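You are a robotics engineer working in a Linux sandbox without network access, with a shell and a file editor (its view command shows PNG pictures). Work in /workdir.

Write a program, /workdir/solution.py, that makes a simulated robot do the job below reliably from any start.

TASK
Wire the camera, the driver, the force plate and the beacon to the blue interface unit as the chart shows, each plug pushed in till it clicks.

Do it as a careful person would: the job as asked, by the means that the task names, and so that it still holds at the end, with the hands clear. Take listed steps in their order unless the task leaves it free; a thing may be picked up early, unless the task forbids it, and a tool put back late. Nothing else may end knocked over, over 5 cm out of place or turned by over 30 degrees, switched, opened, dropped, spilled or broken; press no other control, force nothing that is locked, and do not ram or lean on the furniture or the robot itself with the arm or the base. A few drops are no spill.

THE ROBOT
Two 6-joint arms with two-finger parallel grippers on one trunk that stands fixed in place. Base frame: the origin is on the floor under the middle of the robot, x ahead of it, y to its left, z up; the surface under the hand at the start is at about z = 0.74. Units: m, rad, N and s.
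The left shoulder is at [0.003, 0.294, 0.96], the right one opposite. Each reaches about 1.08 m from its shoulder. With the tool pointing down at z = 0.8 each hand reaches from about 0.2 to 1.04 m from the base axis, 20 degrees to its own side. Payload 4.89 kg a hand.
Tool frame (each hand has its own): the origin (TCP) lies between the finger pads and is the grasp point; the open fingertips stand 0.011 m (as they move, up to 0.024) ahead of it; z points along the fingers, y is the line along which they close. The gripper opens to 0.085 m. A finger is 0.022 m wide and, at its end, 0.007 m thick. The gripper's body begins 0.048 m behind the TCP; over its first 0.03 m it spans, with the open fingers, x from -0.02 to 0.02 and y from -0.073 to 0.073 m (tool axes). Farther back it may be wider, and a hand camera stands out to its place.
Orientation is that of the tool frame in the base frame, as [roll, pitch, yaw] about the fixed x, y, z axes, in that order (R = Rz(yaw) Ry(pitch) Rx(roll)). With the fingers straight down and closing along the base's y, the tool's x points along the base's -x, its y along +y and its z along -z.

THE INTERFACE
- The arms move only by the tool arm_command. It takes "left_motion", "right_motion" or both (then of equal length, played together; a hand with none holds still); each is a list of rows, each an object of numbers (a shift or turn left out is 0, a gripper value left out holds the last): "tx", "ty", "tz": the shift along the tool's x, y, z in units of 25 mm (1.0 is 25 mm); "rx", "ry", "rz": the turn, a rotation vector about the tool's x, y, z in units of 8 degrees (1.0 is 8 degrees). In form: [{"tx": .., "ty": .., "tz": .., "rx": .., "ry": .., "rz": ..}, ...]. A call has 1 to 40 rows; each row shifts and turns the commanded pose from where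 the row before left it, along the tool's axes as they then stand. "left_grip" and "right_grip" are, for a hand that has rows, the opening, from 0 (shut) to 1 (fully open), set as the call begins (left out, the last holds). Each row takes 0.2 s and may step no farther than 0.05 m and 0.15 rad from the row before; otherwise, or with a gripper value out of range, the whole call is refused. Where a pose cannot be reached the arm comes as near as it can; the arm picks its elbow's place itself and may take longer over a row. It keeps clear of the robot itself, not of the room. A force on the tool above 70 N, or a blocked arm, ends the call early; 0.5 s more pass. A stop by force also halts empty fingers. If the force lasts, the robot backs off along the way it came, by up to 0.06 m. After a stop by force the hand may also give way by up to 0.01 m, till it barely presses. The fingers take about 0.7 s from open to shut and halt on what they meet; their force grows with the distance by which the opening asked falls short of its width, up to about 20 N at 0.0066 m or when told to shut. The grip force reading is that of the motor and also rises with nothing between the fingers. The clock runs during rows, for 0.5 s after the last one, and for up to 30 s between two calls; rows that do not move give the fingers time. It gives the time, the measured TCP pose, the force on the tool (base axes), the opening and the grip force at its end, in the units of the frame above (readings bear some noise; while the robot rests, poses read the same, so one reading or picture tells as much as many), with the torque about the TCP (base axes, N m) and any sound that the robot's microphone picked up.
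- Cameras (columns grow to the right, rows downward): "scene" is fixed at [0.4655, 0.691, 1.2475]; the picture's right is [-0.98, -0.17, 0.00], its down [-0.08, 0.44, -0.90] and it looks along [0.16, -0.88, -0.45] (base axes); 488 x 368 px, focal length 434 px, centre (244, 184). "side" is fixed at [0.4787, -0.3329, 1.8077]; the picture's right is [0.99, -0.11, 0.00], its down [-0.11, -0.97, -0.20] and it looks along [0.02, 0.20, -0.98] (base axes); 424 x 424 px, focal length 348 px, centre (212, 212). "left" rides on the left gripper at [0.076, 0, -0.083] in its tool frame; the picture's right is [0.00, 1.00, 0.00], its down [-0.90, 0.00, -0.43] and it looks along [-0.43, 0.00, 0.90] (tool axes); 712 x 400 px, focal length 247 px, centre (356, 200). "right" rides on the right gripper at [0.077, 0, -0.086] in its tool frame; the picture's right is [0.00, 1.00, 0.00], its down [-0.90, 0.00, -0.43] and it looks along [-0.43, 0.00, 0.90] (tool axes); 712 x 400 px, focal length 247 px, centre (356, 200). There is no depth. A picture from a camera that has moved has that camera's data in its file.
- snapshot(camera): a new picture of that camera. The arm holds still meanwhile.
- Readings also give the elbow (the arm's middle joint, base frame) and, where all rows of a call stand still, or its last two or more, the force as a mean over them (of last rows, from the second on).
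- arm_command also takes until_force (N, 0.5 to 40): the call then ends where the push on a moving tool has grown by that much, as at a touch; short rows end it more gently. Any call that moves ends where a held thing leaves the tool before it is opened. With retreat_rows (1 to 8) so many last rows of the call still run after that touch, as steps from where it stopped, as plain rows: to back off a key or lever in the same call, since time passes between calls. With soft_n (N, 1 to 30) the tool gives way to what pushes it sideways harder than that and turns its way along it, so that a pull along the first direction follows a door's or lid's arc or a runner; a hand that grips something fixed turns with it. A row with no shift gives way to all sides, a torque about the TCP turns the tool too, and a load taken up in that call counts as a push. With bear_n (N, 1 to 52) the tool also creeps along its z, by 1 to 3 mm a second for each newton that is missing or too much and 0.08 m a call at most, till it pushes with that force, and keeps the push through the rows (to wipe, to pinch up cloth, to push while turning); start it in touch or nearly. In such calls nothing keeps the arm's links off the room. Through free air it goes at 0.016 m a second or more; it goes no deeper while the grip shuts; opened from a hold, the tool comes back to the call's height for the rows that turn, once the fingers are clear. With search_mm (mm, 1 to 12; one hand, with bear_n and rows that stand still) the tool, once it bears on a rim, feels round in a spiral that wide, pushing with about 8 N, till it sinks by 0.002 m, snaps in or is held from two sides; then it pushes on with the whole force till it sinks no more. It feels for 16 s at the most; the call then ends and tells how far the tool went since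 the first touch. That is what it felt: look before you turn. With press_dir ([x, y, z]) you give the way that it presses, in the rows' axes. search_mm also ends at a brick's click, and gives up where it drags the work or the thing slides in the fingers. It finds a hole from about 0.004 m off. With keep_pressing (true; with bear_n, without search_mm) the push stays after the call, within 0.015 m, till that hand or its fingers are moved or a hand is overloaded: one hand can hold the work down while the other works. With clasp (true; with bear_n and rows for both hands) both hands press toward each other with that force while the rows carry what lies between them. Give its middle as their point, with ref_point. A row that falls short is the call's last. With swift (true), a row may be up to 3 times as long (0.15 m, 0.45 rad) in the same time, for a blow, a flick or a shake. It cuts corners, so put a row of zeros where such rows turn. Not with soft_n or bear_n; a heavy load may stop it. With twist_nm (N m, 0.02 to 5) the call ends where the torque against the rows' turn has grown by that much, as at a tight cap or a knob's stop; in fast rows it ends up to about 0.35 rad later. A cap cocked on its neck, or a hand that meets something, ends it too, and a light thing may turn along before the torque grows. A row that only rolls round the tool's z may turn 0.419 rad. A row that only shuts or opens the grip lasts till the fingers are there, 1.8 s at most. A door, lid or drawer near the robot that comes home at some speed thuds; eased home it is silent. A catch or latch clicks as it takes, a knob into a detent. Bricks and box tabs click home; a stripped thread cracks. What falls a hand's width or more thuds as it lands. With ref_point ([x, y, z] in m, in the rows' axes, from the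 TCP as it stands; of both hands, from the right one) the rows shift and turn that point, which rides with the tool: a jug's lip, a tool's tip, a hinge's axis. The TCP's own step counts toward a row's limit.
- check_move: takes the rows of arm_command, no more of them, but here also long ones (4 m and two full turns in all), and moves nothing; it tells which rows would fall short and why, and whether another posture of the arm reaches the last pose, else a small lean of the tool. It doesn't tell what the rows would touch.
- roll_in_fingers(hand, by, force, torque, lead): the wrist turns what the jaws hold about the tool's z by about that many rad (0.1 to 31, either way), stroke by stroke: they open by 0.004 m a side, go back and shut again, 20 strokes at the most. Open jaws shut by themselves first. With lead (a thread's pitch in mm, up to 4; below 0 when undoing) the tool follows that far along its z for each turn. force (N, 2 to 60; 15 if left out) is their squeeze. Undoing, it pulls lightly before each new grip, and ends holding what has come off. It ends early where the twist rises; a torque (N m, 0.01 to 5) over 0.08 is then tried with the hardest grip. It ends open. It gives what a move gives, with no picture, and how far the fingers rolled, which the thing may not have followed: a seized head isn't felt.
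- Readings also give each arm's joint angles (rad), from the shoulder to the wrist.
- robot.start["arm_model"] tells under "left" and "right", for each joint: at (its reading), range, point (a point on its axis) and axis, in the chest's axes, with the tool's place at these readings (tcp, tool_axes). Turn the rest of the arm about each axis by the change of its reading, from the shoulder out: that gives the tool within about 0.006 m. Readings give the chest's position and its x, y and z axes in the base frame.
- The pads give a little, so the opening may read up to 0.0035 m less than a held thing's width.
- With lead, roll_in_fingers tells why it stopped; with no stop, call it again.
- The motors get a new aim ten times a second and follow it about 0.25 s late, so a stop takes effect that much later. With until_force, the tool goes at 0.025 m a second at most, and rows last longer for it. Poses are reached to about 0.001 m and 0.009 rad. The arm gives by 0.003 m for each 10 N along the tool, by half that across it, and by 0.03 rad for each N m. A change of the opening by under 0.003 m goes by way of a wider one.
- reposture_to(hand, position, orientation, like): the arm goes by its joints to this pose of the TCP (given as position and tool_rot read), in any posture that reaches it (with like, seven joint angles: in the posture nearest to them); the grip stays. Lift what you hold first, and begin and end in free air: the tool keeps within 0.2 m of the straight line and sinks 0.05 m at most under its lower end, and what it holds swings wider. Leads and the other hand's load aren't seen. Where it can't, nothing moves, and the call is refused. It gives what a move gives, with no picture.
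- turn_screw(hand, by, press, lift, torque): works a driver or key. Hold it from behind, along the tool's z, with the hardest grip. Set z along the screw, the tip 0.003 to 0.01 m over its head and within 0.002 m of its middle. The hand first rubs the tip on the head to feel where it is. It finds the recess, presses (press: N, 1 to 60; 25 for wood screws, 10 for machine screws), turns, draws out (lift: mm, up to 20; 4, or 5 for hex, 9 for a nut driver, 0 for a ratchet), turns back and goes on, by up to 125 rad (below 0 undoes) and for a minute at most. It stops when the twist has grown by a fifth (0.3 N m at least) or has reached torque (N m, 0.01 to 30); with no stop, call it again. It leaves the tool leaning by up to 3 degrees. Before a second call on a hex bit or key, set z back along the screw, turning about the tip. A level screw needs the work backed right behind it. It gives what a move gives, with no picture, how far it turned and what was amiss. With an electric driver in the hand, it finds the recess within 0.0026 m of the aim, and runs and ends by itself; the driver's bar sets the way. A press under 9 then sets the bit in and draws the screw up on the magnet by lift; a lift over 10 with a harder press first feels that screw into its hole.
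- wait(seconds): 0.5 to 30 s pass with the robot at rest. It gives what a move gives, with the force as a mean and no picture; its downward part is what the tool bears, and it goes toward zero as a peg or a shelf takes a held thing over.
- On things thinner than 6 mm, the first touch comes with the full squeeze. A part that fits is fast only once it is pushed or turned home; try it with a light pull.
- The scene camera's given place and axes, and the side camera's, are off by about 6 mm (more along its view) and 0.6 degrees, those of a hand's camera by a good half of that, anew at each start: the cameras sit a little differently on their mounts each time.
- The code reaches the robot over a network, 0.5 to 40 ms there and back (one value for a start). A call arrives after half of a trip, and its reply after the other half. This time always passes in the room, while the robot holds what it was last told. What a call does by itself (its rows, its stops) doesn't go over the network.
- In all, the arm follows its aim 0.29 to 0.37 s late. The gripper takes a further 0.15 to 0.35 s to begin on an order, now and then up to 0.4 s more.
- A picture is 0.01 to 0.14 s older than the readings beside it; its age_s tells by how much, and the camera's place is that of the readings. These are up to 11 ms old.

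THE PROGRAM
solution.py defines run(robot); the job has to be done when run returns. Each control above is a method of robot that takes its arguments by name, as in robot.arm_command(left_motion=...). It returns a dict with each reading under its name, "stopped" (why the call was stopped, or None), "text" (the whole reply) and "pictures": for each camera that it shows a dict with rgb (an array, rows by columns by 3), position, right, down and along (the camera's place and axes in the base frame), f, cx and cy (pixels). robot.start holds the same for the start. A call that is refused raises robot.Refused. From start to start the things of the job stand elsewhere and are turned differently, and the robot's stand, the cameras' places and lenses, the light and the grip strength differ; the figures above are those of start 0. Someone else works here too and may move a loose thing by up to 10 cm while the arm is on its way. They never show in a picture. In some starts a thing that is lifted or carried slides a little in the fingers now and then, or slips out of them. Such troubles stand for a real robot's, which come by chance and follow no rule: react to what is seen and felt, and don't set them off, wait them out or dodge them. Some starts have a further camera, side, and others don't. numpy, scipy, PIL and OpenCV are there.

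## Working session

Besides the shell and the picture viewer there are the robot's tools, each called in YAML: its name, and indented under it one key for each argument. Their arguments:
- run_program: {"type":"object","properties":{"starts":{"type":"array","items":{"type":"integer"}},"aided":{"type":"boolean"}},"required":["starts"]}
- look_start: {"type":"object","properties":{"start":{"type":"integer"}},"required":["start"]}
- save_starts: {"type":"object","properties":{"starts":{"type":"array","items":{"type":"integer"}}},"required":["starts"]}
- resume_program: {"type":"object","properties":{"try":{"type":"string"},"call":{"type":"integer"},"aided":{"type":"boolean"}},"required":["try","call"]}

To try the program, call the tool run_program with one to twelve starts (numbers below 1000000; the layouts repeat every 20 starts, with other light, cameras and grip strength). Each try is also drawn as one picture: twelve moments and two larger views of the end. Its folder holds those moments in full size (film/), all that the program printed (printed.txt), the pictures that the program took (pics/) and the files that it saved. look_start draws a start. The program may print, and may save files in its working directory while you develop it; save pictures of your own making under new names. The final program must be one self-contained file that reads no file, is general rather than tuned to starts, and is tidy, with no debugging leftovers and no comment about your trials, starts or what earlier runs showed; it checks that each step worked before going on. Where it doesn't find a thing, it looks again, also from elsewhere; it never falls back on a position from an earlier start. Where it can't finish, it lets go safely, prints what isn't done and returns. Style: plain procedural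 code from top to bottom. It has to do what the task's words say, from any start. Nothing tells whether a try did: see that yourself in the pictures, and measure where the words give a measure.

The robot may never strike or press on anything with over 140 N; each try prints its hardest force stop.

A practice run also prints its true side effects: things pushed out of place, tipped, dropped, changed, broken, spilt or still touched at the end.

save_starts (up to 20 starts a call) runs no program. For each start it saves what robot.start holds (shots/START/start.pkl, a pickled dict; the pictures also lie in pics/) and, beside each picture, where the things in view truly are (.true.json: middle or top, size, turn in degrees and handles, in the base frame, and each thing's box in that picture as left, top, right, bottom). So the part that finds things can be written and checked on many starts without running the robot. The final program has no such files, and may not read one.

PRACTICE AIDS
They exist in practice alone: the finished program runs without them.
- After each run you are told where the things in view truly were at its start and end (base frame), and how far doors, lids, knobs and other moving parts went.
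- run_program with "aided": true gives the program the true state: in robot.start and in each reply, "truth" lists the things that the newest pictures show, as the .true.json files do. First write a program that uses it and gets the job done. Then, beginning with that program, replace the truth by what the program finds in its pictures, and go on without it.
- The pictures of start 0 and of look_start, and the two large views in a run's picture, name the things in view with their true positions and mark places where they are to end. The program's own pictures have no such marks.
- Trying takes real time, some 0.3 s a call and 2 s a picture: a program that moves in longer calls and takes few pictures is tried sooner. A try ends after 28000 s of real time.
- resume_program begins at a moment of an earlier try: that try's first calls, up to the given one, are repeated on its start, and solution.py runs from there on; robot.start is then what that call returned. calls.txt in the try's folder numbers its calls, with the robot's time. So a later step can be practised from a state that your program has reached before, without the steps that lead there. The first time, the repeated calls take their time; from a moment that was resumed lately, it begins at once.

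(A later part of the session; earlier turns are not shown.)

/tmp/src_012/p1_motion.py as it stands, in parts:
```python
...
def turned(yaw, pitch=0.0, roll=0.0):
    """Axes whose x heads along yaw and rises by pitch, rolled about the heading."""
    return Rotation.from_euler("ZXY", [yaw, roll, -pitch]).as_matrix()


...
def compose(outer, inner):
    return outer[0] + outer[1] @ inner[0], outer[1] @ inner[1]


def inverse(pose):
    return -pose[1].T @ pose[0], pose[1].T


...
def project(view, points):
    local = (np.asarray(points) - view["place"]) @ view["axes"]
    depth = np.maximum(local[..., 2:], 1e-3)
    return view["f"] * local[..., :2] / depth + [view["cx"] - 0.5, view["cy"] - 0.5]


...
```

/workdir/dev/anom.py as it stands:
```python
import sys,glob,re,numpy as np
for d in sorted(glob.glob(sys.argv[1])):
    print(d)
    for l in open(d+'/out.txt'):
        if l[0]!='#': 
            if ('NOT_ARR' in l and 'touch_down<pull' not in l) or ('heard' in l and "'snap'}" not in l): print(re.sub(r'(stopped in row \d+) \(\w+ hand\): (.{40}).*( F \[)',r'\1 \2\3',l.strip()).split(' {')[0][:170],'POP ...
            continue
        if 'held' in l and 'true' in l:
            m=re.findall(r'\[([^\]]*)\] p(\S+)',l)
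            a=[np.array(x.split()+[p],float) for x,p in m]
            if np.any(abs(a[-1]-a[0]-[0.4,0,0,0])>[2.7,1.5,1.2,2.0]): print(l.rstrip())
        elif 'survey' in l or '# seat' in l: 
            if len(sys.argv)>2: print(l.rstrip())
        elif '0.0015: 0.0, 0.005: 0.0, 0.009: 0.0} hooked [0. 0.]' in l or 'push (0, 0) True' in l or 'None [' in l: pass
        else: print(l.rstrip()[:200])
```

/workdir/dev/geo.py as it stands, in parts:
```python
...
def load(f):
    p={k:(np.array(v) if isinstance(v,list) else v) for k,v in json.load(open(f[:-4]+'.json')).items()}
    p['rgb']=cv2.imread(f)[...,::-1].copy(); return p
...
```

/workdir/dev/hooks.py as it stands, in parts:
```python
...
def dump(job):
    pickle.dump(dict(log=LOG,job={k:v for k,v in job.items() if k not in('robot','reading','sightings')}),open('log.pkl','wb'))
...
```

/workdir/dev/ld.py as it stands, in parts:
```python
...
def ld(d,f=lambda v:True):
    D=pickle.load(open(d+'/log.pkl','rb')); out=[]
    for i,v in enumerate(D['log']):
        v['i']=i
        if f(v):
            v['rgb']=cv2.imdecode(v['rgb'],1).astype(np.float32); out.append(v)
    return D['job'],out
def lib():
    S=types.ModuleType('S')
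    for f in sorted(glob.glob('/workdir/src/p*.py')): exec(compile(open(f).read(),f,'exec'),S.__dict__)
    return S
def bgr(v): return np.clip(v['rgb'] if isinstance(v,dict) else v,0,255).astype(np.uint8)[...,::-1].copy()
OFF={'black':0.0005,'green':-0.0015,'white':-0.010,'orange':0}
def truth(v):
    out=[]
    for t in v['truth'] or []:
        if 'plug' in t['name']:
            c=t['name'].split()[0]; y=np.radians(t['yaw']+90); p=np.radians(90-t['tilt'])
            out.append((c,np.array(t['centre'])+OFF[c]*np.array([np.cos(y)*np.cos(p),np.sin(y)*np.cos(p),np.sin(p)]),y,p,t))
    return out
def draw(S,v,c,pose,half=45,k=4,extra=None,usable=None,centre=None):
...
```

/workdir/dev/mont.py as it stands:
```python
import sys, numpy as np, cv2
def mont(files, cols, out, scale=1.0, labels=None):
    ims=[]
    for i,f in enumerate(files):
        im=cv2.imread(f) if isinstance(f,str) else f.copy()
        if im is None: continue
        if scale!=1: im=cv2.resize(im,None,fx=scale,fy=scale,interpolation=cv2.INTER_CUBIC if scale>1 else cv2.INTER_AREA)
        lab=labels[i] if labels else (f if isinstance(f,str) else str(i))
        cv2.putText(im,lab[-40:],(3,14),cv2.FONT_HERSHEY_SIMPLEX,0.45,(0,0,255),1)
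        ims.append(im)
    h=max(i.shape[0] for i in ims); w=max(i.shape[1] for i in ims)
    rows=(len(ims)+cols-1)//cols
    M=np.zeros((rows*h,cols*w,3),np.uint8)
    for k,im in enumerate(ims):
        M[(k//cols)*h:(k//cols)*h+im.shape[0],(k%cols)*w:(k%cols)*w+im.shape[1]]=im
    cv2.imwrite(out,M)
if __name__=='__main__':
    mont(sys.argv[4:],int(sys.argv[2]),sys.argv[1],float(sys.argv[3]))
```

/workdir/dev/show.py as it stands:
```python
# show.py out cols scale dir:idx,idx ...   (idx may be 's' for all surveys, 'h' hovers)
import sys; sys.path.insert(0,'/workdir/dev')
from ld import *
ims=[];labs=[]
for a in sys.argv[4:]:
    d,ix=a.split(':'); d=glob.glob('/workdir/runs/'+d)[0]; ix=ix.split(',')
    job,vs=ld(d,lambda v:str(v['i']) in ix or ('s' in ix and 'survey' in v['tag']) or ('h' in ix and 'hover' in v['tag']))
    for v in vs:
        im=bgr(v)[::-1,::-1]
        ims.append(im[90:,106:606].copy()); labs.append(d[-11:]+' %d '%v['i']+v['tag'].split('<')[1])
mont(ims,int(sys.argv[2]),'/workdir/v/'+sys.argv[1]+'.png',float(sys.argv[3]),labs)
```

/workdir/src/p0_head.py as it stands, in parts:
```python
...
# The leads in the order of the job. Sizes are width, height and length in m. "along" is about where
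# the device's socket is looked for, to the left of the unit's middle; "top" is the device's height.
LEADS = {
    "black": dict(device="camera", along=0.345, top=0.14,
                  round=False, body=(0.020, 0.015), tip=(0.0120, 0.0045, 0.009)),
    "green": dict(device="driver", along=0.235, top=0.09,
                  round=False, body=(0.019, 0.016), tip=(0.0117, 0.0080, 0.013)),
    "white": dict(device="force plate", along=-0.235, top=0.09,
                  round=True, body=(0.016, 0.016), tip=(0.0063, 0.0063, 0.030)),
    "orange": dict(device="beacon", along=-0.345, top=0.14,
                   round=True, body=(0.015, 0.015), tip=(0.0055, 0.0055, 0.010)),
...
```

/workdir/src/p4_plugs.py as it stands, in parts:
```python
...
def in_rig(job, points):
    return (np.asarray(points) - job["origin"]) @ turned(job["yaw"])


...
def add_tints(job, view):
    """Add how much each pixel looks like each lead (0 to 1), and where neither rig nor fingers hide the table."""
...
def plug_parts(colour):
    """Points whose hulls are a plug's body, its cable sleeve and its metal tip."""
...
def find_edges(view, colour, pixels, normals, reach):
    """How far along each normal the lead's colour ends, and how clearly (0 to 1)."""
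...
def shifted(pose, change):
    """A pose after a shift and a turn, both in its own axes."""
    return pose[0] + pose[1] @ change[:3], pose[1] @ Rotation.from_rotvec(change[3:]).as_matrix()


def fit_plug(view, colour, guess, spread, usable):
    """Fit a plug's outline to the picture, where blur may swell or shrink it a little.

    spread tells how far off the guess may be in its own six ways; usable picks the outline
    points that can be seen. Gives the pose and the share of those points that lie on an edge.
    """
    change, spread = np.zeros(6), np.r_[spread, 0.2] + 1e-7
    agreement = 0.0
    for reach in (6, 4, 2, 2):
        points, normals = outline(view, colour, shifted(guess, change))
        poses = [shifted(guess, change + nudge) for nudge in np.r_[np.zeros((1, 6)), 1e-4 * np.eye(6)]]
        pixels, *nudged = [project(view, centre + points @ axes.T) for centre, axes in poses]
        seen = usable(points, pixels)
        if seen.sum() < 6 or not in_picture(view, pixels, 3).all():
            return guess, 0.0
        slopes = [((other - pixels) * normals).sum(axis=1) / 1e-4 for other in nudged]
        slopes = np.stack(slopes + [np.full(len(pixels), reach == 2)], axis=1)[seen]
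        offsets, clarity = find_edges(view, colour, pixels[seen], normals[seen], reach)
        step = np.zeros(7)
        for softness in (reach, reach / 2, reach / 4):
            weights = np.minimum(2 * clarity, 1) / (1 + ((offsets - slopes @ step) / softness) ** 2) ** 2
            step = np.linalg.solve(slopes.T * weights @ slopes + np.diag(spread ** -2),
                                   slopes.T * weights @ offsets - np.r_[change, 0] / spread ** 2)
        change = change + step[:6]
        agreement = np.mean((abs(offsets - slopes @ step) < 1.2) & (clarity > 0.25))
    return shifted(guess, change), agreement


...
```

run_program:
  starts: [31,25,27,45,47,51]
  aided: true

```text
start 31: the program ran to its end; ended at 695 s after 398 calls; force stops 0; side effects: none; picture: runs/013_start31/film.png
truly, at the start (base frame, m): black lead middle [0.492, 0.172, 0.743]; black lead plug middle [0.607, 0.241, 0.747], turned -86.0 degrees; black lead plug middle [0.615, 0.117, 0.747], turned -86.0 degrees; green lead middle [0.484, -0.013, 0.743]; green lead plug middle [0.62, -0.019, 0.748], turned -119.0 degrees; green lead plug middle [0.56, -0.127, 0.748], turned -119.0 degrees; white lead middle [0.484, -0.229, 0.743]; white lead plug middle [0.607, -0.303, 0.748], turned -96.0 degrees; white lead plug middle [0.619, -0.18, 0.748], turned -96.0 degrees; orange lead middle [0.438, -0.253, 0.744]; orange lead plug middle [0.527, -0.354, 0.747], turned -112.0 degrees; orange lead plug middle [0.572, -0.241, 0.747], turned -110.0 degrees
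truly, at the end (base frame, m): black lead middle [0.617, 0.088, 0.758]; black lead plug middle [0.715, 0.225, 0.78], turned -90.0 degrees; black lead plug middle [0.715, -0.049, 0.78], turned -90.0 degrees; green lead middle [0.605, 0.008, 0.758]; green lead plug middle [0.717, 0.115, 0.78], turned -90.0 degrees; green lead plug middle [0.717, -0.096, 0.78], turned -90.0 degrees; white lead middle [0.605, -0.25, 0.758]; white lead plug middle [0.726, -0.355, 0.78], turned -90.0 degrees; white lead plug middle [0.726, -0.144, 0.78], turned -90.0 degrees; orange lead middle [0.607, -0.352, 0.759]; orange lead plug middle [0.716, -0.465, 0.78], turned -90.0 degrees; orange lead plug middle [0.716, -0.238, 0.78], turned -90.0 degrees; gripper thumb middle [0.533, 0.56, 0.789], turned -90.0 degrees; thumb nut middle [0.597, 0.48, 0.751], turned -90.0 degrees; thumb nut middle [0.659, 0.48, 0.751], turned -90.0 degrees; thumb nut middle [0.721, 0.48, 0.751], turned -90.0 degrees
All four leads are wired as the chart shows; each plug clicked and sits home.

start 25: the program ran to its end; ended at 1597 s after 933 calls; force stops 0; side effects: none; picture: runs/013_start25/film.png
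truly, at the start (base frame, m): black lead middle [0.527, 0.168, 0.743]; black lead plug middle [0.65, 0.225, 0.747], turned -93.0 degrees; black lead plug middle [0.644, 0.101, 0.747], turned -93.0 degrees; green lead middle [0.599, -0.04, 0.744]; green lead plug middle [0.724, 0.023, 0.748], turned -89.0 degrees; green lead plug middle [0.718, -0.102, 0.748], turned -91.0 degrees; white lead middle [0.574, -0.159, 0.744]; white lead plug middle [0.66, -0.273, 0.748], turned -119.0 degrees; white lead plug middle [0.719, -0.167, 0.748], turned -114.0 degrees; orange lead middle [0.588, -0.459, 0.743]; orange lead plug middle [0.722, -0.46, 0.747], turned -63.0 degrees; orange lead plug middle [0.666, -0.35, 0.747], turned -63.0 degrees; wiring chart middle [1.023, -0.192, 0.873], turned -94.0 degrees; thumb nut middle [0.647, 0.48, 0.751], turned -90.0 degrees; thumb nut middle [0.709, 0.48, 0.751], turned -90.0 degrees; thumb nut middle [0.771, 0.48, 0.751], turned -90.0 degrees
truly, at the end (base frame, m): black lead middle [0.666, 0.087, 0.759]; black lead plug middle [0.765, 0.225, 0.78], turned -89.0 degrees; black lead plug middle [0.765, -0.049, 0.78], turned -91.0 degrees; green lead middle [0.662, -0.006, 0.758]; green lead plug middle [0.767, 0.115, 0.78], turned -90.0 degrees; green lead plug middle [0.766, -0.098, 0.781], turned -87.0 degrees; white lead middle [0.659, -0.216, 0.756]; white lead plug middle [0.776, -0.355, 0.78], turned -90.0 degrees; white lead plug middle [0.75, -0.108, 0.757], turned -93.0 degrees; orange lead middle [0.657, -0.352, 0.758]; orange lead plug middle [0.766, -0.465, 0.78], turned -90.0 degrees; orange lead plug middle [0.766, -0.237, 0.78], turned -90.0 degrees; palm plate middle [0.768, 0.617, 0.753], turned -78.0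 degrees
Not done: the white lead is not plugged into port 4.

start 27: the program ran to its end; ended at 674 s after 378 calls; force stops 0; side effects: none; picture: runs/013_start27/film.png
truly, at the start (base frame, m): black lead middle [0.483, 0.03, 0.744]; black lead plug middle [0.573, 0.128, 0.747], turned -65.0 degrees; black lead plug middle [0.618, 0.016, 0.747], turned -70.0 degrees; green lead middle [0.514, 0.055, 0.744]; green lead plug middle [0.648, 0.08, 0.748], turned -106.0 degrees; green lead plug middle [0.611, -0.039, 0.748], turned -105.0 degrees; white lead middle [0.468, -0.142, 0.743]; white lead plug middle [0.558, -0.254, 0.748], turned -116.0 degrees; white lead plug middle [0.612, -0.143, 0.748], turned -116.0 degrees; orange lead middle [0.509, -0.45, 0.743]; orange lead plug middle [0.615, -0.533, 0.747], turned -101.0 degrees; orange lead plug middle [0.638, -0.411, 0.747], turned -101.0 degrees
truly, at the end (base frame, m): black lead middle [0.617, 0.088, 0.758]; black lead plug middle [0.715, 0.225, 0.78], turned -90.0 degrees; black lead plug middle [0.715, -0.049, 0.78], turned -90.0 degrees; green lead middle [0.605, 0.01, 0.758]; green lead plug middle [0.717, 0.115, 0.78], turned -90.0 degrees; green lead plug middle [0.718, -0.096, 0.78], turned -90.0 degrees; white lead middle [0.605, -0.25, 0.758]; white lead plug middle [0.726, -0.355, 0.78], turned -90.0 degrees; white lead plug middle [0.726, -0.143, 0.78], turned -90.0 degrees; orange lead middle [0.607, -0.349, 0.759]; orange lead plug middle [0.716, -0.465, 0.78], turned -90.0 degrees; orange lead plug middle [0.716, -0.237, 0.779], turned -90.0 degrees; gripper thumb middle [0.533, 0.56, 0.789], turned -90.0 degrees; thumb nut middle [0.597, 0.48,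 0.751], turned -90.0 degrees; gripper finger middle [0.541, 0.62, 0.789], turned -90.0 degrees; thumb nut middle [0.659, 0.48, 0.751], turned -90.0 degrees
All four leads are wired as the chart shows; each plug clicked and sits home.

start 45: the program ran to its end; ended at 748 s after 420 calls; force stops 0; side effects: none; picture: runs/013_start45/film.png
truly, at the start (base frame, m): black lead middle [0.527, 0.168, 0.743]; black lead plug middle [0.65, 0.225, 0.747], turned -93.0 degrees; black lead plug middle [0.644, 0.101, 0.747], turned -93.0 degrees; green lead middle [0.599, -0.04, 0.744]; green lead plug middle [0.724, 0.023, 0.748], turned -89.0 degrees; green lead plug middle [0.718, -0.102, 0.748], turned -91.0 degrees; white lead middle [0.574, -0.159, 0.744]; white lead plug middle [0.66, -0.273, 0.748], turned -119.0 degrees; white lead plug middle [0.719, -0.167, 0.748], turned -114.0 degrees; orange lead middle [0.588, -0.459, 0.743]; orange lead plug middle [0.722, -0.46, 0.747], turned -63.0 degrees; orange lead plug middle [0.666, -0.35, 0.747], turned -63.0 degrees
truly, at the end (base frame, m): black lead middle [0.665, 0.085, 0.758]; black lead plug middle [0.764, 0.224, 0.78], turned -86.0 degrees; black lead plug middle [0.765, -0.05, 0.78], turned -90.0 degrees; green lead middle [0.665, -0.018, 0.758]; green lead plug middle [0.767, 0.115, 0.78], turned -88.0 degrees; green lead plug middle [0.767, -0.097, 0.78], turned -90.0 degrees; white lead middle [0.666, -0.226, 0.757]; white lead plug middle [0.776, -0.355, 0.78], turned -90.0 degrees; white lead plug middle [0.776, -0.144, 0.78], turned -90.0 degrees; orange lead middle [0.657, -0.352, 0.759]; orange lead plug middle [0.766, -0.465, 0.78], turned -90.0 degrees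; orange lead plug middle [0.765, -0.238, 0.78], turned -90.0 degrees; gripper thumb middle [0.583, 0.56, 0.789], turned -90.0 degrees; gripper finger middle [0.591, 0.62, 0.789], turned -90.0 degrees; thumb nut middle [0.647, 0.48, 0.751], turned -90.0 degrees; thumb nut middle [0.709, 0.48, 0.751], turned -90.0 degrees
All four leads are wired as the chart shows; each plug clicked and sits home.

start 47: the program ran to its end; ended at 658 s after 373 calls; force stops 0; side effects: none; picture: runs/013_start47/film.png
truly, at the start (base frame, m): black lead middle [0.483, 0.03, 0.744]; black lead plug middle [0.573, 0.128, 0.747], turned -65.0 degrees; black lead plug middle [0.618, 0.016, 0.747], turned -70.0 degrees; green lead middle [0.514, 0.055, 0.744]; green lead plug middle [0.648, 0.08, 0.748], turned -106.0 degrees; green lead plug middle [0.611, -0.039, 0.748], turned -105.0 degrees; white lead middle [0.468, -0.142, 0.743]; white lead plug middle [0.558, -0.254, 0.748], turned -116.0 degrees; white lead plug middle [0.612, -0.143, 0.748], turned -116.0 degrees; orange lead middle [0.509, -0.45, 0.743]; orange lead plug middle [0.615, -0.533, 0.747], turned -101.0 degrees; orange lead plug middle [0.638, -0.411, 0.747], turned -101.0 degrees
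truly, at the end (base frame, m): black lead middle [0.617, 0.088, 0.758]; black lead plug middle [0.715, 0.225, 0.78], turned -90.0 degrees; black lead plug middle [0.715, -0.049, 0.78], turned -90.0 degrees; green lead middle [0.605, 0.01, 0.758]; green lead plug middle [0.717, 0.115, 0.78], turned -90.0 degrees; green lead plug middle [0.717, -0.096, 0.779], turned -90.0 degrees; white lead middle [0.605, -0.249, 0.758]; white lead plug middle [0.726, -0.355, 0.78], turned -90.0 degrees; white lead plug middle [0.726, -0.143, 0.78], turned -90.0 degrees; orange lead middle [0.607, -0.35, 0.759]; orange lead plug middle [0.716, -0.465, 0.78], turned -90.0 degrees; orange lead plug middle [0.716, -0.237, 0.78], turned -90.0 degrees; palm plate middle [0.718, 0.618, 0.753], turned -78.0 degrees
All four leads are wired as the chart shows; each plug clicked and sits home.

start 51: the program ran to its end; ended at 673 s after 378 calls; force stops 0; side effects: none; picture: runs/013_start51/film.png
truly, at the start (base frame, m): black lead middle [0.492, 0.172, 0.743]; black lead plug middle [0.607, 0.241, 0.747], turned -86.0 degrees; black lead plug middle [0.615, 0.117, 0.747], turned -86.0 degrees; green lead middle [0.484, -0.013, 0.743]; green lead plug middle [0.62, -0.019, 0.748], turned -119.0 degrees; green lead plug middle [0.56, -0.127, 0.748], turned -119.0 degrees; white lead middle [0.484, -0.229, 0.743]; white lead plug middle [0.607, -0.303, 0.748], turned -96.0 degrees; white lead plug middle [0.619, -0.18, 0.748], turned -96.0 degrees; orange lead middle [0.438, -0.253, 0.744]; orange lead plug middle [0.527, -0.354, 0.747], turned -112.0 degrees; orange lead plug middle [0.572, -0.241, 0.747], turned -110.0 degrees
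truly, at the end (base frame, m): black lead middle [0.621, 0.099, 0.801]; black lead plug middle [0.715, 0.225, 0.78], turned -90.0 degrees; black lead plug middle [0.715, -0.049, 0.78], turned -91.0 degrees; green lead middle [0.605, 0.009, 0.759]; green lead plug middle [0.717, 0.115, 0.78], turned -90.0 degrees; green lead plug middle [0.716, -0.096, 0.78], turned -91.0 degrees; white lead middle [0.605, -0.25, 0.758]; white lead plug middle [0.726, -0.355, 0.78], turned -90.0 degrees; white lead plug middle [0.726, -0.143, 0.78], turned -90.0 degrees; orange lead middle [0.607, -0.351, 0.759]; orange lead plug middle [0.716, -0.465, 0.78], turned -90.0 degrees; orange lead plug middle [0.716, -0.237, 0.779], turned -90.0 degrees; thumb nut middle [0.597, 0.48, 0.751], turned -90.0 degrees; thumb nut middle [0.659, 0.48, 0.751], turned -90.0 degrees
All four leads are wired as the chart shows; each plug clicked and sits home.
```

```bash
cd /workdir && python3 dev/anom.py 'runs/013*25' | cut -c1-130 | head -24; python3 dev/anom.py 'runs/013*[345]?' | cut -c1-150;  python3 dev/anom.py 'runs/013*27' | cut -c1-150; python3 dev/show.py a 4 0.8 '013*25:28,32,36,40,41,42,43,44,45,46,47,48,49,50,51,52'
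```

```text
runs/013_start25
#     white staged 43 held [-2.4  0.  18.4] p7.9 y0.0 seen [-4.   0.4 18.6] p8.0 y-0.0 0.75 true [-2.1  0.7 18.9] p-0.9 y-1.9 w 0.
# white 4 push (0, 0) False
# white 4 push (0, 0.002) False
# white 4 push (0, -0.002) False
# white 4 push (0, 0.004) False
# white 4 push (0.0015, 0) False
# white 4 push (-0.0015, 0) False
#    LAID DOWN
# SEAT white 4 46 None
#     white staged 50 held [-1.3  0.  18.4] p8.0 y0.0 seen [-1.6  0.3 18.5] p8.1 y-0.0 1.0 true [-0.1  0.4 19.1] p2.0 y-2.7 w 0.01
# white 4 push (0, 0) False
# white 4 push (0, 0.002) False
# white 4 push (0, -0.002) False
# white 4 push (0, 0.004) False
# white 4 push (0.0015, 0) False
# white 4 push (-0.0015, 0) False
#    LAID DOWN
# SEAT white 4 53 None
#     white staged 57 held [-1.   0.  19.5] p8.0 y0.0 seen [-1.5  0.6 19.6] p8.1 y-0.0 0.71 true [-0.4  0.1 20.6] p-1.8 y-4.0 w 0.
# white 4 push (0, 0) False
# white 4 push (0, 0.002) False
# white 4 push (0, -0.002) False
# white 4 push (0, 0.004) False
runs/013_start31
#    crossed green None view 33
# green PICK hindered 33 ([-113.0, 103.0], -29, 0.93)
#    pull 34 [[-168.0, 135.0], [-216.0, 162.0]]
#     green staged 42 held [-3.3 -0.  19.4] p7.8 y0.0 seen [-3.6 -1.3 19.5] p7.8 y0.0 0.12 true [-15.4   0.5  21.1] p7.8 y0.8 w 0.0193
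#    LOST green 0.0193 42
#    LAID DOWN
# SEAT green driver 45 None
# SEAT black camera 66 (-1.9, 0.7)
# SEAT green driver 68 (-1.5, 0.75)
runs/013_start45
#    lean
#     white staged 43 held [-3.  -0.  18.8] p7.9 y0.0 seen [-4.1 -0.2 19. ] p8.0 y0.0 0.84 true [-0.7  0.6 19.1] p-1.0 y-1.9 w 0.0156
# white 4 push (0, 0) False
# white 4 push (0, 0.002) False
# white 4 push (0, -0.002) True
travel<look_down_on l [806.3 -96.4 930.2] e [-0.5 13.6  0.3] [ 0.  -0.1 -0.3] NOT_ARRIVED  F [-0.2  0.4  0.5] w 0.0852 0.1 t 620.0 
# SEAT white 4 61 (3.6, 0.99)
move_plug<draw_out r [ 716.8 -143.6  798.5] e [ 1.6 -0.6  0.1] [-0.3 -0.2 -0.2]   F [-0.1  0.   0.1] w 0.0157 24.8 t 646.6 POP
#    DRAWN OUT True
travel<look_down_on l [806.3 -96.4 930.2] e [-1.2 12.3  0.8] [-0.1 -0.2  0.1] NOT_ARRIVED  F [-0.5  0.5  0.4] w 0.0852 0.2 t 717.7 
runs/013_start47
# green PICK hindered 33 ([-2.0, 178.0], -59, 0.96)
#    pull 34 [[-57.0, 269.0], [-110.0, 282.0]]
# green PICK hindered 35 ([-28.0, 216.0], -40, 0.96)
#    pull 36 [[-73.0, 254.0], [-124.0, 273.0]]
#     green staged 44 held [-2.6  0.  20.1] p8.0 y0.0 seen [-2.  -0.2 20. ] p8.1 y0.0 1.0 true [-2.5  0.  21.6] p11.7 y0.2 w 0.0191
runs/013_start51
#    crossed green None view 33
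# green PICK hindered 33 ([-112.0, 102.0], -29, 0.94)
#    pull 34 [[-168.0, 134.0], [-216.0, 161.0]]
#    CAUGHT 41
# green PICK hindered 41 ([-156.0, 129.0], -21, 0.99)
#     orange staged 62 held [-2.2 -0.  20.2] p8.4 y0.0 seen [-1.4  0.5 20.1] p8.3 y-0.0 1.0 true [-1.7  0.3 20.2] p10.5 y0.1 w 0.0149
runs/013_start27
# green PICK hindered 33 ([-2.0, 178.0], -61, 0.99)
#    pull 34 [[-73.0, 299.0], [-128.0, 292.0]]
# green PICK hindered 36 ([-18.0, 201.0], -42, 0.99)
#    pull 37 [[-70.0, 248.0], [-121.0, 268.0]]
#     orange staged 57 held [-2. -0. 20.] p7.9 y0.0 seen [-2.3  0.1 19.9] p7.7 y-0.0 1.0 true [-1.9  0.  19.6] p10.9 y0.2 w 0.0146
```

View /workdir/v/a.png

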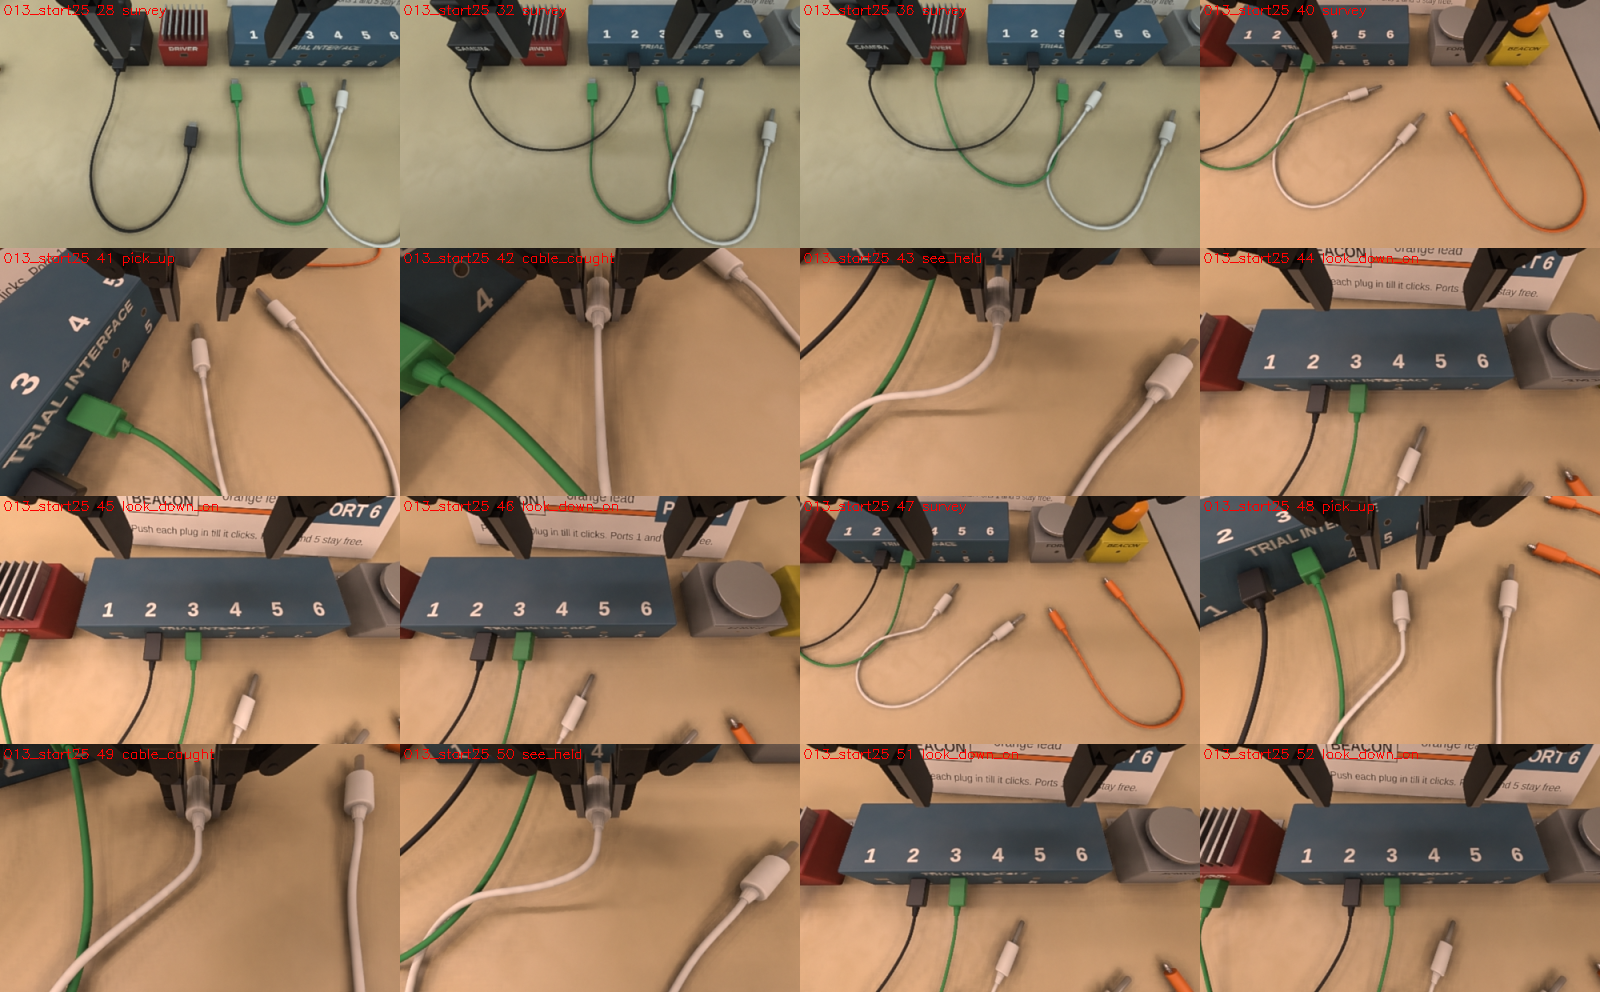

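```bash
cd /workdir && cat > /tmp/c.py <<'E'
import sys; sys.path.insert(0,'/workdir/dev')
from ld import *
S=lib(); ims=[];labs=[]
for d,ix in (('013_start25',[41,42,43,48,49,50,55,56,57]),('013_start45',[41,42,43,47,61]),('013_start31',[40,41,42]),('013_start27',[50,54])):
    job,vs=ld('runs/'+d,lambda v:v['i'] in ix)
    for v in vs:
        t=min(truth(v),key=lambda t:np.linalg.norm((t[1]-v['tool'][0])[:2]))
        print(d[-2:],v['i'],v['tag'].split('<')[1],t[0],(S.in_rig(job,t[1])*1000).round(1),'yaw',round(np.degrees(t[2]),1),'pitch',round(np.degrees(t[3]),1))
        if 'see_held' in v['tag'] or 'caught' in v['tag']:
            im=cv2.resize(bgr(v),None,fx=2,fy=2,interpolation=cv2.INTER_CUBIC)
            for col,pose in (((0,255,0),(t[1],S.turned(t[2],t[3]))),):
                for part in S.plug_parts(t[0]):
                    for q in cv2.convexHull((S.project(v,pose[0]+part@pose[1].T)*2+0.5).astype(np.float32))[::2,0]: cv2.circle(im,tuple(int(round(x)) for x in q),0,col,-1)
            ims.append(im[370:660,622:802][::-1,::-1].copy()); labs.append(d[-2:]+' %d'%v['i'])
mont(ims,7,'v/a.png',1.2,labs)
E
python3 /tmp/c.py; awk '/white staged 43/,/push \(0, -0.002\)/' runs/013_start25/out.txt | grep 'move_plug\|#' | cut -c24-120 | tail -22
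```

```text
25 41 pick_up white [-61.7 -59.6   7.2] yaw -66.0 pitch 10.0
25 42 cable_caught white [-61.7 -60.6   7.2] yaw -66.0 pitch 10.0
25 43 see_held white [-90.5 -23.3  38.4] yaw -2.0 pitch 9.0
25 48 pick_up white [-85.1 -35.3   7.7] yaw -32.0 pitch 7.0
25 49 cable_caught white [-85.2 -35.5   7.9] yaw -31.0 pitch 6.0
25 50 see_held white [-90.6 -24.1  38.9] yaw -3.0 pitch 6.0
25 55 pick_up white [-86.  -34.4   7.2] yaw -32.0 pitch 10.0
25 56 cable_caught white [-86.1 -33.5   7.2] yaw -31.0 pitch 10.0
25 57 see_held white [-91.5 -23.9  39.2] yaw -4.0 pitch 10.0
45 41 pick_up white [-59.6 -58.    7.1] yaw -65.0 pitch 10.0
45 42 cable_caught white [-57.6 -58.    7.2] yaw -65.0 pitch 9.0
45 43 see_held white [-93.3 -23.5  39.2] yaw -2.0 pitch 9.0
45 47 see_held white [ -92.9 -234.8   40.8] yaw 0.0 pitch 0.0
45 61 look_down_on white [-20.4 -23.   39.8] yaw 0.0 pitch 0.0
31 40 pick_up green [-160.2  130.7    7.8] yaw -28.0 pitch 0.0
31 41 cable_caught green [-147.2  125.6    7.8] yaw -26.0 pitch 0.0
31 42 see_held green [-79.1 234.8  41.8] yaw 1.0 pitch 0.0
27 50 survey white [-120.2  -23.1    7.8] yaw 36.0 pitch 0.0
27 54 survey orange [ -92.4 -291.1    6.8] yaw -11.0 pitch 0.0
 [ 732.1 -142.9  797.9] e [-0.6  0.6 -0.1] [ 0.  -0.1 -0.1]   F [-2.5  0.7  0.1] w 0.0156 41.8 t 
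 [ 734.1 -142.9  797.9] e [-2.4  0.6  0.1] [ 0.   0.2 -0.1]   F [-9.4  0.6  1.9] w 0.0156 42.2 t 
 [ 725.1 -142.9  797.9] e [ 0.5 -0.2 -0.2] [-0.  -0.2 -0.1]   F [-0.3  0.1 -0.2] w 0.0156 41.2 t 
alse
 [ 728.1 -142.9  799.9] e [0.3 0.2 0.9] [-0.  -0.2 -0.1]   F [-0.1 -0.2 -0. ] w 0.0156 42.0 t 374
 [ 730.1 -142.9  799.9] e [0.3 0.5 0.9] [-0.  -0.2 -0.1]   F [ 0.3  0.1 -0.4] w 0.0156 41.7 t 376
 [ 732.1 -142.9  799.9] e [-0.5 -0.1  0.8] [-0.  -0.2 -0.1]   F [0.2 0.2 0. ] w 0.0156 41.7 t 378
 [ 734.1 -142.9  799.9] e [-0.8  0.1  1.2] [-0.1 -0.  -0.1]   F [-4.  -0.5  1.2] w 0.0156 42.0 t 
 [ 736.1 -142.9  799.9] e [-0.   0.3  1.9] [-0.1 -0.4 -0.3]   F [-0.9 -1.6  2.1] w 0.0156 41.9 t 
 [ 740.1 -142.9  799.9] e [-0.6  0.1  2. ] [-0.2 -0.2 -0.4]   F [-4.5 -2.5  2.7] w 0.0156 42.1 t 
 [ 744.1 -143.1  800.2] e [-3.5  0.   1.7] [-0.1 -0.2 -0.1]   F [-10.   -1.4   4.3] w 0.0156 41.4
 [ 748.1 -143.1  800.6] e [-6.8  0.3  1.4] [-0.2  0.2 -0.3]   F [-21.6  -2.6   6.5] w 0.0156 41.6
 [ 752.1 -143.4  801.3] e [-9.4  0.7  1. ] [-0.3  0.6 -0.4]   F [-28.4  -3.9   6.6] w 0.0156 41.9
 [ 725.1 -143.4  801.3] e [0.2 0.7 0.5] [-0.1 -0.1 -0.1]   F [-0.3 -0.  -0.2] w 0.0156 42.0 t 389
2) False
 [ 728.1 -142.9  795.9] e [0.5 0.4 0.8] [-0.1 -0.1 -0.1]   F [-0.  -0.1  0.1] w 0.0156 41.5 t 394
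 [ 730.1 -142.9  795.9] e [-0.4  0.5  2. ] [-0.1 -0.1 -0.1]   F [ 0.2 -0.3 -0. ] w 0.0156 41.4 t 
 [ 732.1 -142.9  795.9] e [-0.6  0.8  1.8] [-0.1  0.  -0.1]   F [-0.6 -0.1 -0.2] w 0.0156 41.6 t 
 [ 734.1 -142.9  795.9] e [-2.2  0.7  2. ] [-0.1  0.3 -0.1]   F [-8.7  0.5  2.2] w 0.0156 41.2 t 
 [ 736.1 -142.9  795.9] e [-3.9  0.8  2.1] [-0.1  0.7 -0. ]   F [-14.6  -0.1   2.9] w 0.0156 41.8
 [ 725.1 -142.9  795.9] e [0.2 0.4 1.5] [-0.1 -0.  -0.1]   F [-0.4 -0.4 -0.4] w 0.0156 41.9 t 402
02) False
```

View /workdir/v/a.png

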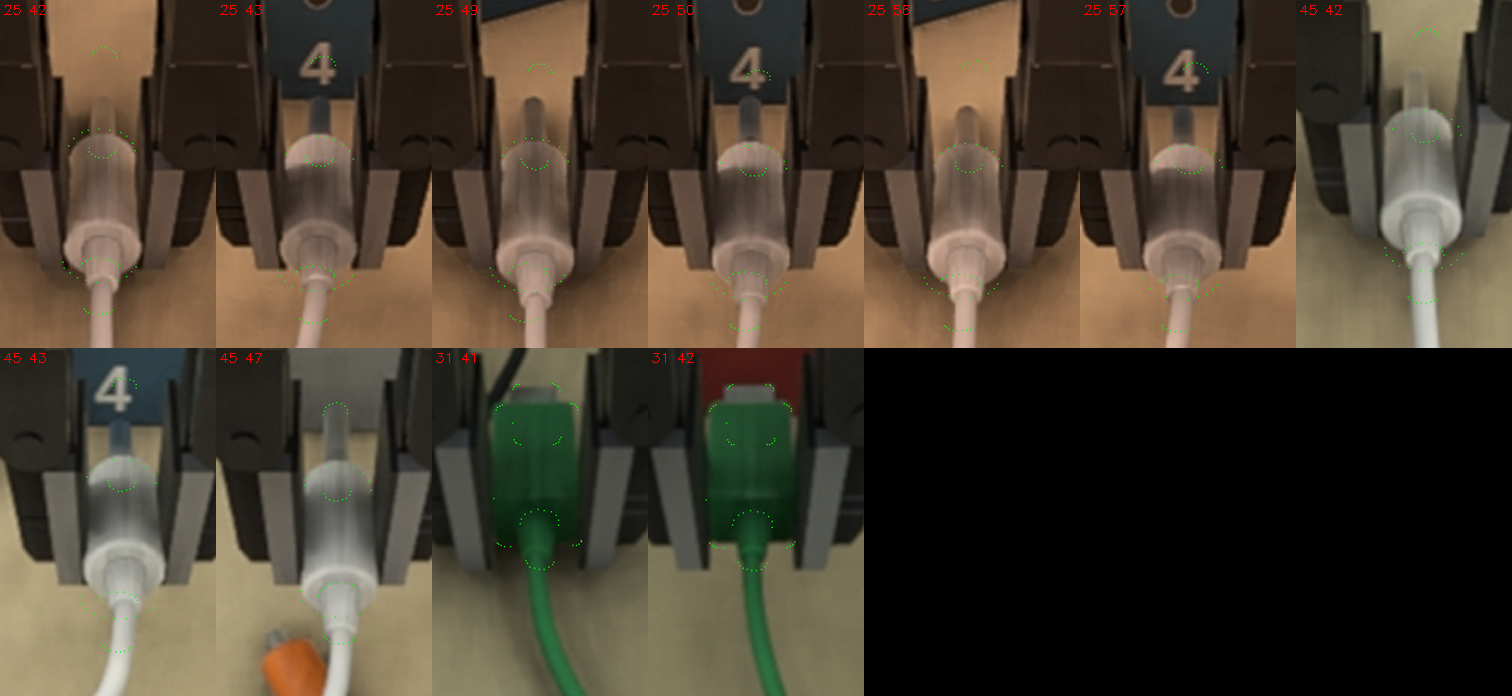

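```bash
cd /workdir && cat > dev/mkheld.py <<'E'
import sys; sys.path.insert(0,'/workdir/dev')
from ld import *
S=lib(); D=[]
for d in sorted(glob.glob('runs/009*')+glob.glob('runs/01*')):
    job,vs=ld(d,lambda v:v.get('what')=='staged' and v['truth'])
    for v in vs:
        job['clicked']={s:'' for s in v.get('clicked',[])}
        S.add_tints(job,v); c=v['colour']
        t=min([t for t in truth(v) if t[0]==c],key=lambda t:np.linalg.norm(t[1]-v['tool'][0]))
        ax=S.turned(t[2],-t[3]); v['true']=S.compose(S.inverse(v['tool']),(np.array(t[4]['centre'])+OFF[c]*ax[:,0],ax))
        sl=(slice(160,340),slice(296,416))
        v['rgb']=v['rgb'][sl].copy(); v['tints']={k:x[sl].copy() for k,x in v['tints'].items()}; v['cx']-=296; v['cy']-=160; v['name']=d[5:8]+d[-2:]+'/%d'%v['i']; del v['open']
        D.append(v)
pickle.dump(D,open('/tmp/held.pkl','wb')); print(len(D))
E
python3 dev/mkheld.py; cat > /tmp/c.py <<'E'
import sys; sys.path.insert(0,'/workdir/dev')
from ld import *
import itertools
S=lib(); D=pickle.load(open('/tmp/held.pkl','rb'))
def tip(h,c): return h[0]+h[1][:,0]*(0.016+S.LEADS[c]['tip'][2])
def pit(h): return np.degrees(np.arctan2(h[1][2,0],-h[1][0,0]))
def ev(name,f,show=False):
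    R={c:[] for c in S.LEADS}
    for v in D:
        c=v['colour']; pose,ag=f(v,c,S.compose(v['tool'],v['held'])); h=S.compose(S.inverse(v['tool']),pose); h=(h[0]*[1,0,1],h[1])
        e=(tip(h,c)-tip(v['true'],c))@v['true'][1]*1000
        R[c].append(np.r_[e,pit(h)-pit(v['true']),ag])
        if show and (abs(e[2])>2.2 or abs(e[0])>3 or pit(v['true'])>11): print('   ',v['name'],c,e.round(1),round(pit(h),1),round(pit(v['true']),1),round(ag,2))
    print(name)
    for c,r in R.items():
        r=np.array(r); m=np.median(r,0); print('  ',c,len(r),'med',m.round(1),'p90',np.percentile(abs(r-m),90,0).round(1),'max',abs(r-m).max(0).round(1))
us=lambda c:(lambda p,px:abs(p[:,1])<0.4*S.LEADS[c]['body'][0])
if __name__=='__main__':
    ev('old',lambda v,c,g:S.fit_plug(v,c,g,[0.002,0.001,0.0003,0,0.01,0],us(c)))
    ev('free',lambda v,c,g:max((S.fit_plug(v,c,S.shifted(g,np.array([x,0,0,0,p,0])),[0.004,0.001,0.0003,0,0.1,0],us(c)) for x,p in itertools.product((0,0.006,-0.006),(0,0.14))),key=lambda r:r[1]),True)
E
python3 /tmp/c.py | cut -c1-150
```

```text
260
old
   black 65 med [ 0.2 -0.2  0.1  0.2  1. ] p90 [0.8 0.6 0.6 0.2 0. ] max [1.2 0.8 1.3 3.6 0. ]
   green 64 med [ 0.1 -0.1 -0.1  0.2  1. ] p90 [0.8 0.5 0.5 0.6 0. ] max [12.   0.8  1.   8.9  0.9]
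   white 67 med [ 0.4  0.1  0.2 -0.1  0.9] p90 [1.2 0.7 0.9 0.8 0.2] max [ 2.7  3.1  5.8 10.1  0.3]
   orange 64 med [ 0.5  0.  -0.   0.1  1. ] p90 [1.3 0.6 0.7 0.8 0. ] max [1.6 0.7 1.6 2.8 0. ]
    00924/55 white [0.3 0.4 2.6] 4.3 8.3 1.0
    00926/55 white [ 0.9 -0.   2.6] 5.7 8.1 0.9
    00926/64 white [ 0.7 -0.1  3. ] 4.9 8.0 1.0
    01139/41 white [1.2 0.5 2.3] 4.8 7.3 1.0
    01139/45 white [ 1.  -0.2  2.4] 4.9 7.2 1.0
    01227/53 white [-0.9  0.5  2.6] 5.4 7.9 0.95
    01325/43 white [2.6 0.9 2.3] 11.6 17.1 1.0
    01325/50 white [1.4 1.8 3. ] 9.0 14.0 1.0
    01325/57 white [1.6 3.2 2.7] 12.3 18.2 1.0
    01325/64 white [0.8 1.1 2.4] 9.6 14.2 1.0
    01345/43 white [3.5 1.  1.9] 12.2 17.0 1.0
free
   black 65 med [ 0.2 -0.2 -0.7  2.   1. ] p90 [0.8 0.6 0.6 0.9 0. ] max [1.2 0.8 0.8 1.4 0. ]
   green 64 med [ 0.2 -0.1 -1.   2.3  1. ] p90 [0.8 0.5 0.6 1.3 0. ] max [3.1 0.9 1.  7.  0.1]
   white 67 med [ 0.3  0.1  1.7 -1.9  1. ] p90 [1.5 0.7 1.  2.7 0.1] max [3.2 3.1 2.1 4.  0.2]
   orange 64 med [ 0.4  0.  -0.1  0.2  1. ] p90 [1.3 0.6 0.8 1.  0. ] max [1.6 0.7 1.1 1.4 0. ]
```

```bash
cd /workdir && cp /tmp/c.py dev/evalheld.py && cat > /tmp/d.py <<'E'
import sys; sys.path.insert(0,'/workdir/dev')
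from evalheld import *
src=open('src/p4_plugs.py').read()
F=lambda u:(lambda v,c,g:max((S.fit_plug(v,c,S.shifted(g,np.array([x,0,0,0,p,0])),[0.004,0.001,0.0003,0,0.1,0],u(c)) for x,p in itertools.product((0,0.006,-0.006),(0,0.14))),key=lambda r:r[1]))
exec(src.replace('np.r_[spread, 0.2]','np.r_[spread, 1.0]'),S.__dict__)
ev('swell 1',F(us))
us2=lambda c:(lambda p,px:(abs(p[:,1])<0.4*S.LEADS[c]['body'][0])&(p[:,0]>-0.0165))
exec(src,S.__dict__)
ev('body only',F(us2))
ims=[];labs=[]
for v in D:
    if v['name'] in ('00924/55','00926/64','01139/41','01325/43','01325/50','01129/41','01136/45','01345/47'):
        c=v['colour']; pose,ag=F(us)(v,c,S.compose(v['tool'],v['held']))
        ims.append(draw(S,v,c,pose,half=50,k=4,usable=us(c))[::-1,::-1][:,100:300].copy()); labs.append(v['name'])
mont(ims,8,'v/a.png',1,labs)
E
python3 /tmp/d.py | cut -c1-150
```

```text
swell 1
   black 65 med [ 0.3 -0.2 -0.6  1.7  1. ] p90 [0.8 0.6 0.6 0.7 0. ] max [1.2 0.8 0.7 1.4 0. ]
   green 64 med [ 0.2 -0.1 -1.   2.3  1. ] p90 [0.8 0.5 0.6 1.  0. ] max [3.1 0.9 0.8 7.7 0.1]
   white 67 med [ 0.5  0.1  1.2 -1.4  1. ] p90 [1.4 0.7 2.4 3.3 0.1] max [2.9 3.1 3.7 6.4 0.2]
   orange 64 med [ 0.5  0.  -0.5  1.4  1. ] p90 [1.3 0.6 0.7 0.7 0. ] max [1.5 0.7 1.1 1.5 0. ]
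body only
   black 65 med [ 0.3 -0.2 -0.7  1.9  1. ] p90 [0.8 0.6 0.6 0.9 0. ] max [1.2 0.8 0.8 1.4 0. ]
   green 64 med [ 0.2 -0.1 -1.1  2.4  1. ] p90 [0.8 0.5 0.6 1.3 0. ] max [3.1 0.9 1.  6.9 0.2]
   white 67 med [ 0.3  0.1  1.9 -2.2  1. ] p90 [1.3 0.7 1.2 2.4 0.1] max [3.2 3.1 1.6 3.6 0.2]
   orange 64 med [ 0.5  0.  -0.1  0.3  1. ] p90 [1.2 0.6 0.8 1.  0. ] max [1.5 0.7 1.1 1.5 0. ]
```

View /workdir/v/a.png

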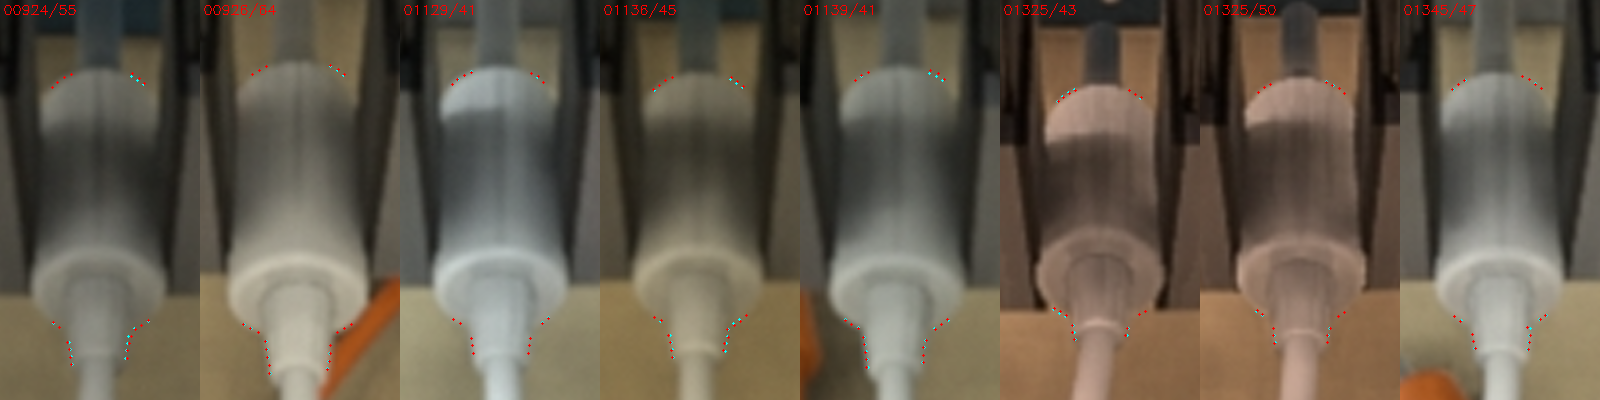

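```bash
cd /workdir && cat > dev/ed.py <<'E'
def sub(f,old,new):
    s=open('/workdir/src/'+f).read(); assert s.count(old)==1,(f,old,s.count(old)); open('/workdir/src/'+f,'w').write(s.replace(old,new))
def between(f,a,b,new):
    s=open('/workdir/src/'+f).read(); i=s.index(a); j=s.index(b,i) if b else len(s); open('/workdir/src/'+f,'w').write(s[:i]+new+s[j:])
E
cd dev && python3 - <<'E'
from ed import *
sub('p0_head.py','along=0.345, top=0.14,','along=0.345, top=0.14, glare=-0.6,')
sub('p0_head.py','along=0.235, top=0.09,','along=0.235, top=0.09, glare=-0.7,')
sub('p0_head.py','along=-0.235, top=0.09,','along=-0.235, top=0.09, glare=0.6,')
sub('p0_head.py','along=-0.345, top=0.14,','along=-0.345, top=0.14, glare=0.0,')
sub('p0_head.py',''' "top" is the device's height.''',''' "top" is the device's height;
# "glare" is by how many pixels a plug of that shade looks too large from close by.''')
sub('p4_plugs.py','def fit_plug(view, colour, guess, spread, usable):','def fit_plug(view, colour, guess, spread, usable, glare=0.0):')
sub('p4_plugs.py','find_edges(view, colour, pixels[seen], normals[seen], reach)','find_edges(view, colour, (pixels + glare * normals)[seen], normals[seen], reach)')
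E
cd .. && cat > /tmp/d.py <<'E'
import sys; sys.path.insert(0,'/workdir/dev')
from evalheld import *
def F(v,c,g):
    return max((S.fit_plug(v,c,S.shifted(g,np.array([x,0,0,0,p,0])),[0.006,0.002,0.0003,0,0.1,0.05],us(c),S.LEADS[c]['glare']) for x,p in itertools.product((0,0.006,-0.006),(0,0.14))),key=lambda r:r[1])
ev('glare',F,True)
E
python3 /tmp/d.py | cut -c1-150
```

```text
    01023/43 white [ 0.2  0.1 -2.4] 11.6 7.5 1.0
    01325/43 white [2.9 0.5 0.3] 14.2 17.1 1.0
    01325/50 white [1.7 1.9 0.5] 12.1 14.0 1.0
    01325/57 white [1.9 2.7 0.4] 15.2 18.2 1.0
    01325/64 white [1.1 1.3 0.1] 12.4 14.2 1.0
    01345/43 white [ 3.8  0.7 -0.2] 14.8 17.0 1.0
glare
   black 65 med [ 0.2 -0.1  0.5 -0.7  1. ] p90 [0.8 0.6 0.7 1.1 0. ] max [1.2 1.  1.  1.6 0. ]
   green 64 med [ 0.1  0.   0.6 -0.9  1. ] p90 [0.8 0.5 0.8 1.6 0. ] max [2.9 0.8 1.2 6.6 0.1]
   white 67 med [ 0.4 -0.1 -0.5  0.9  1. ] p90 [1.5 0.7 1.1 2.7 0.1] max [3.4 2.8 2.  3.9 0.2]
   orange 64 med [ 0.4  0.  -0.1  0.2  1. ] p90 [1.3 0.6 0.8 1.1 0. ] max [1.6 0.8 1.1 1.3 0. ]
```

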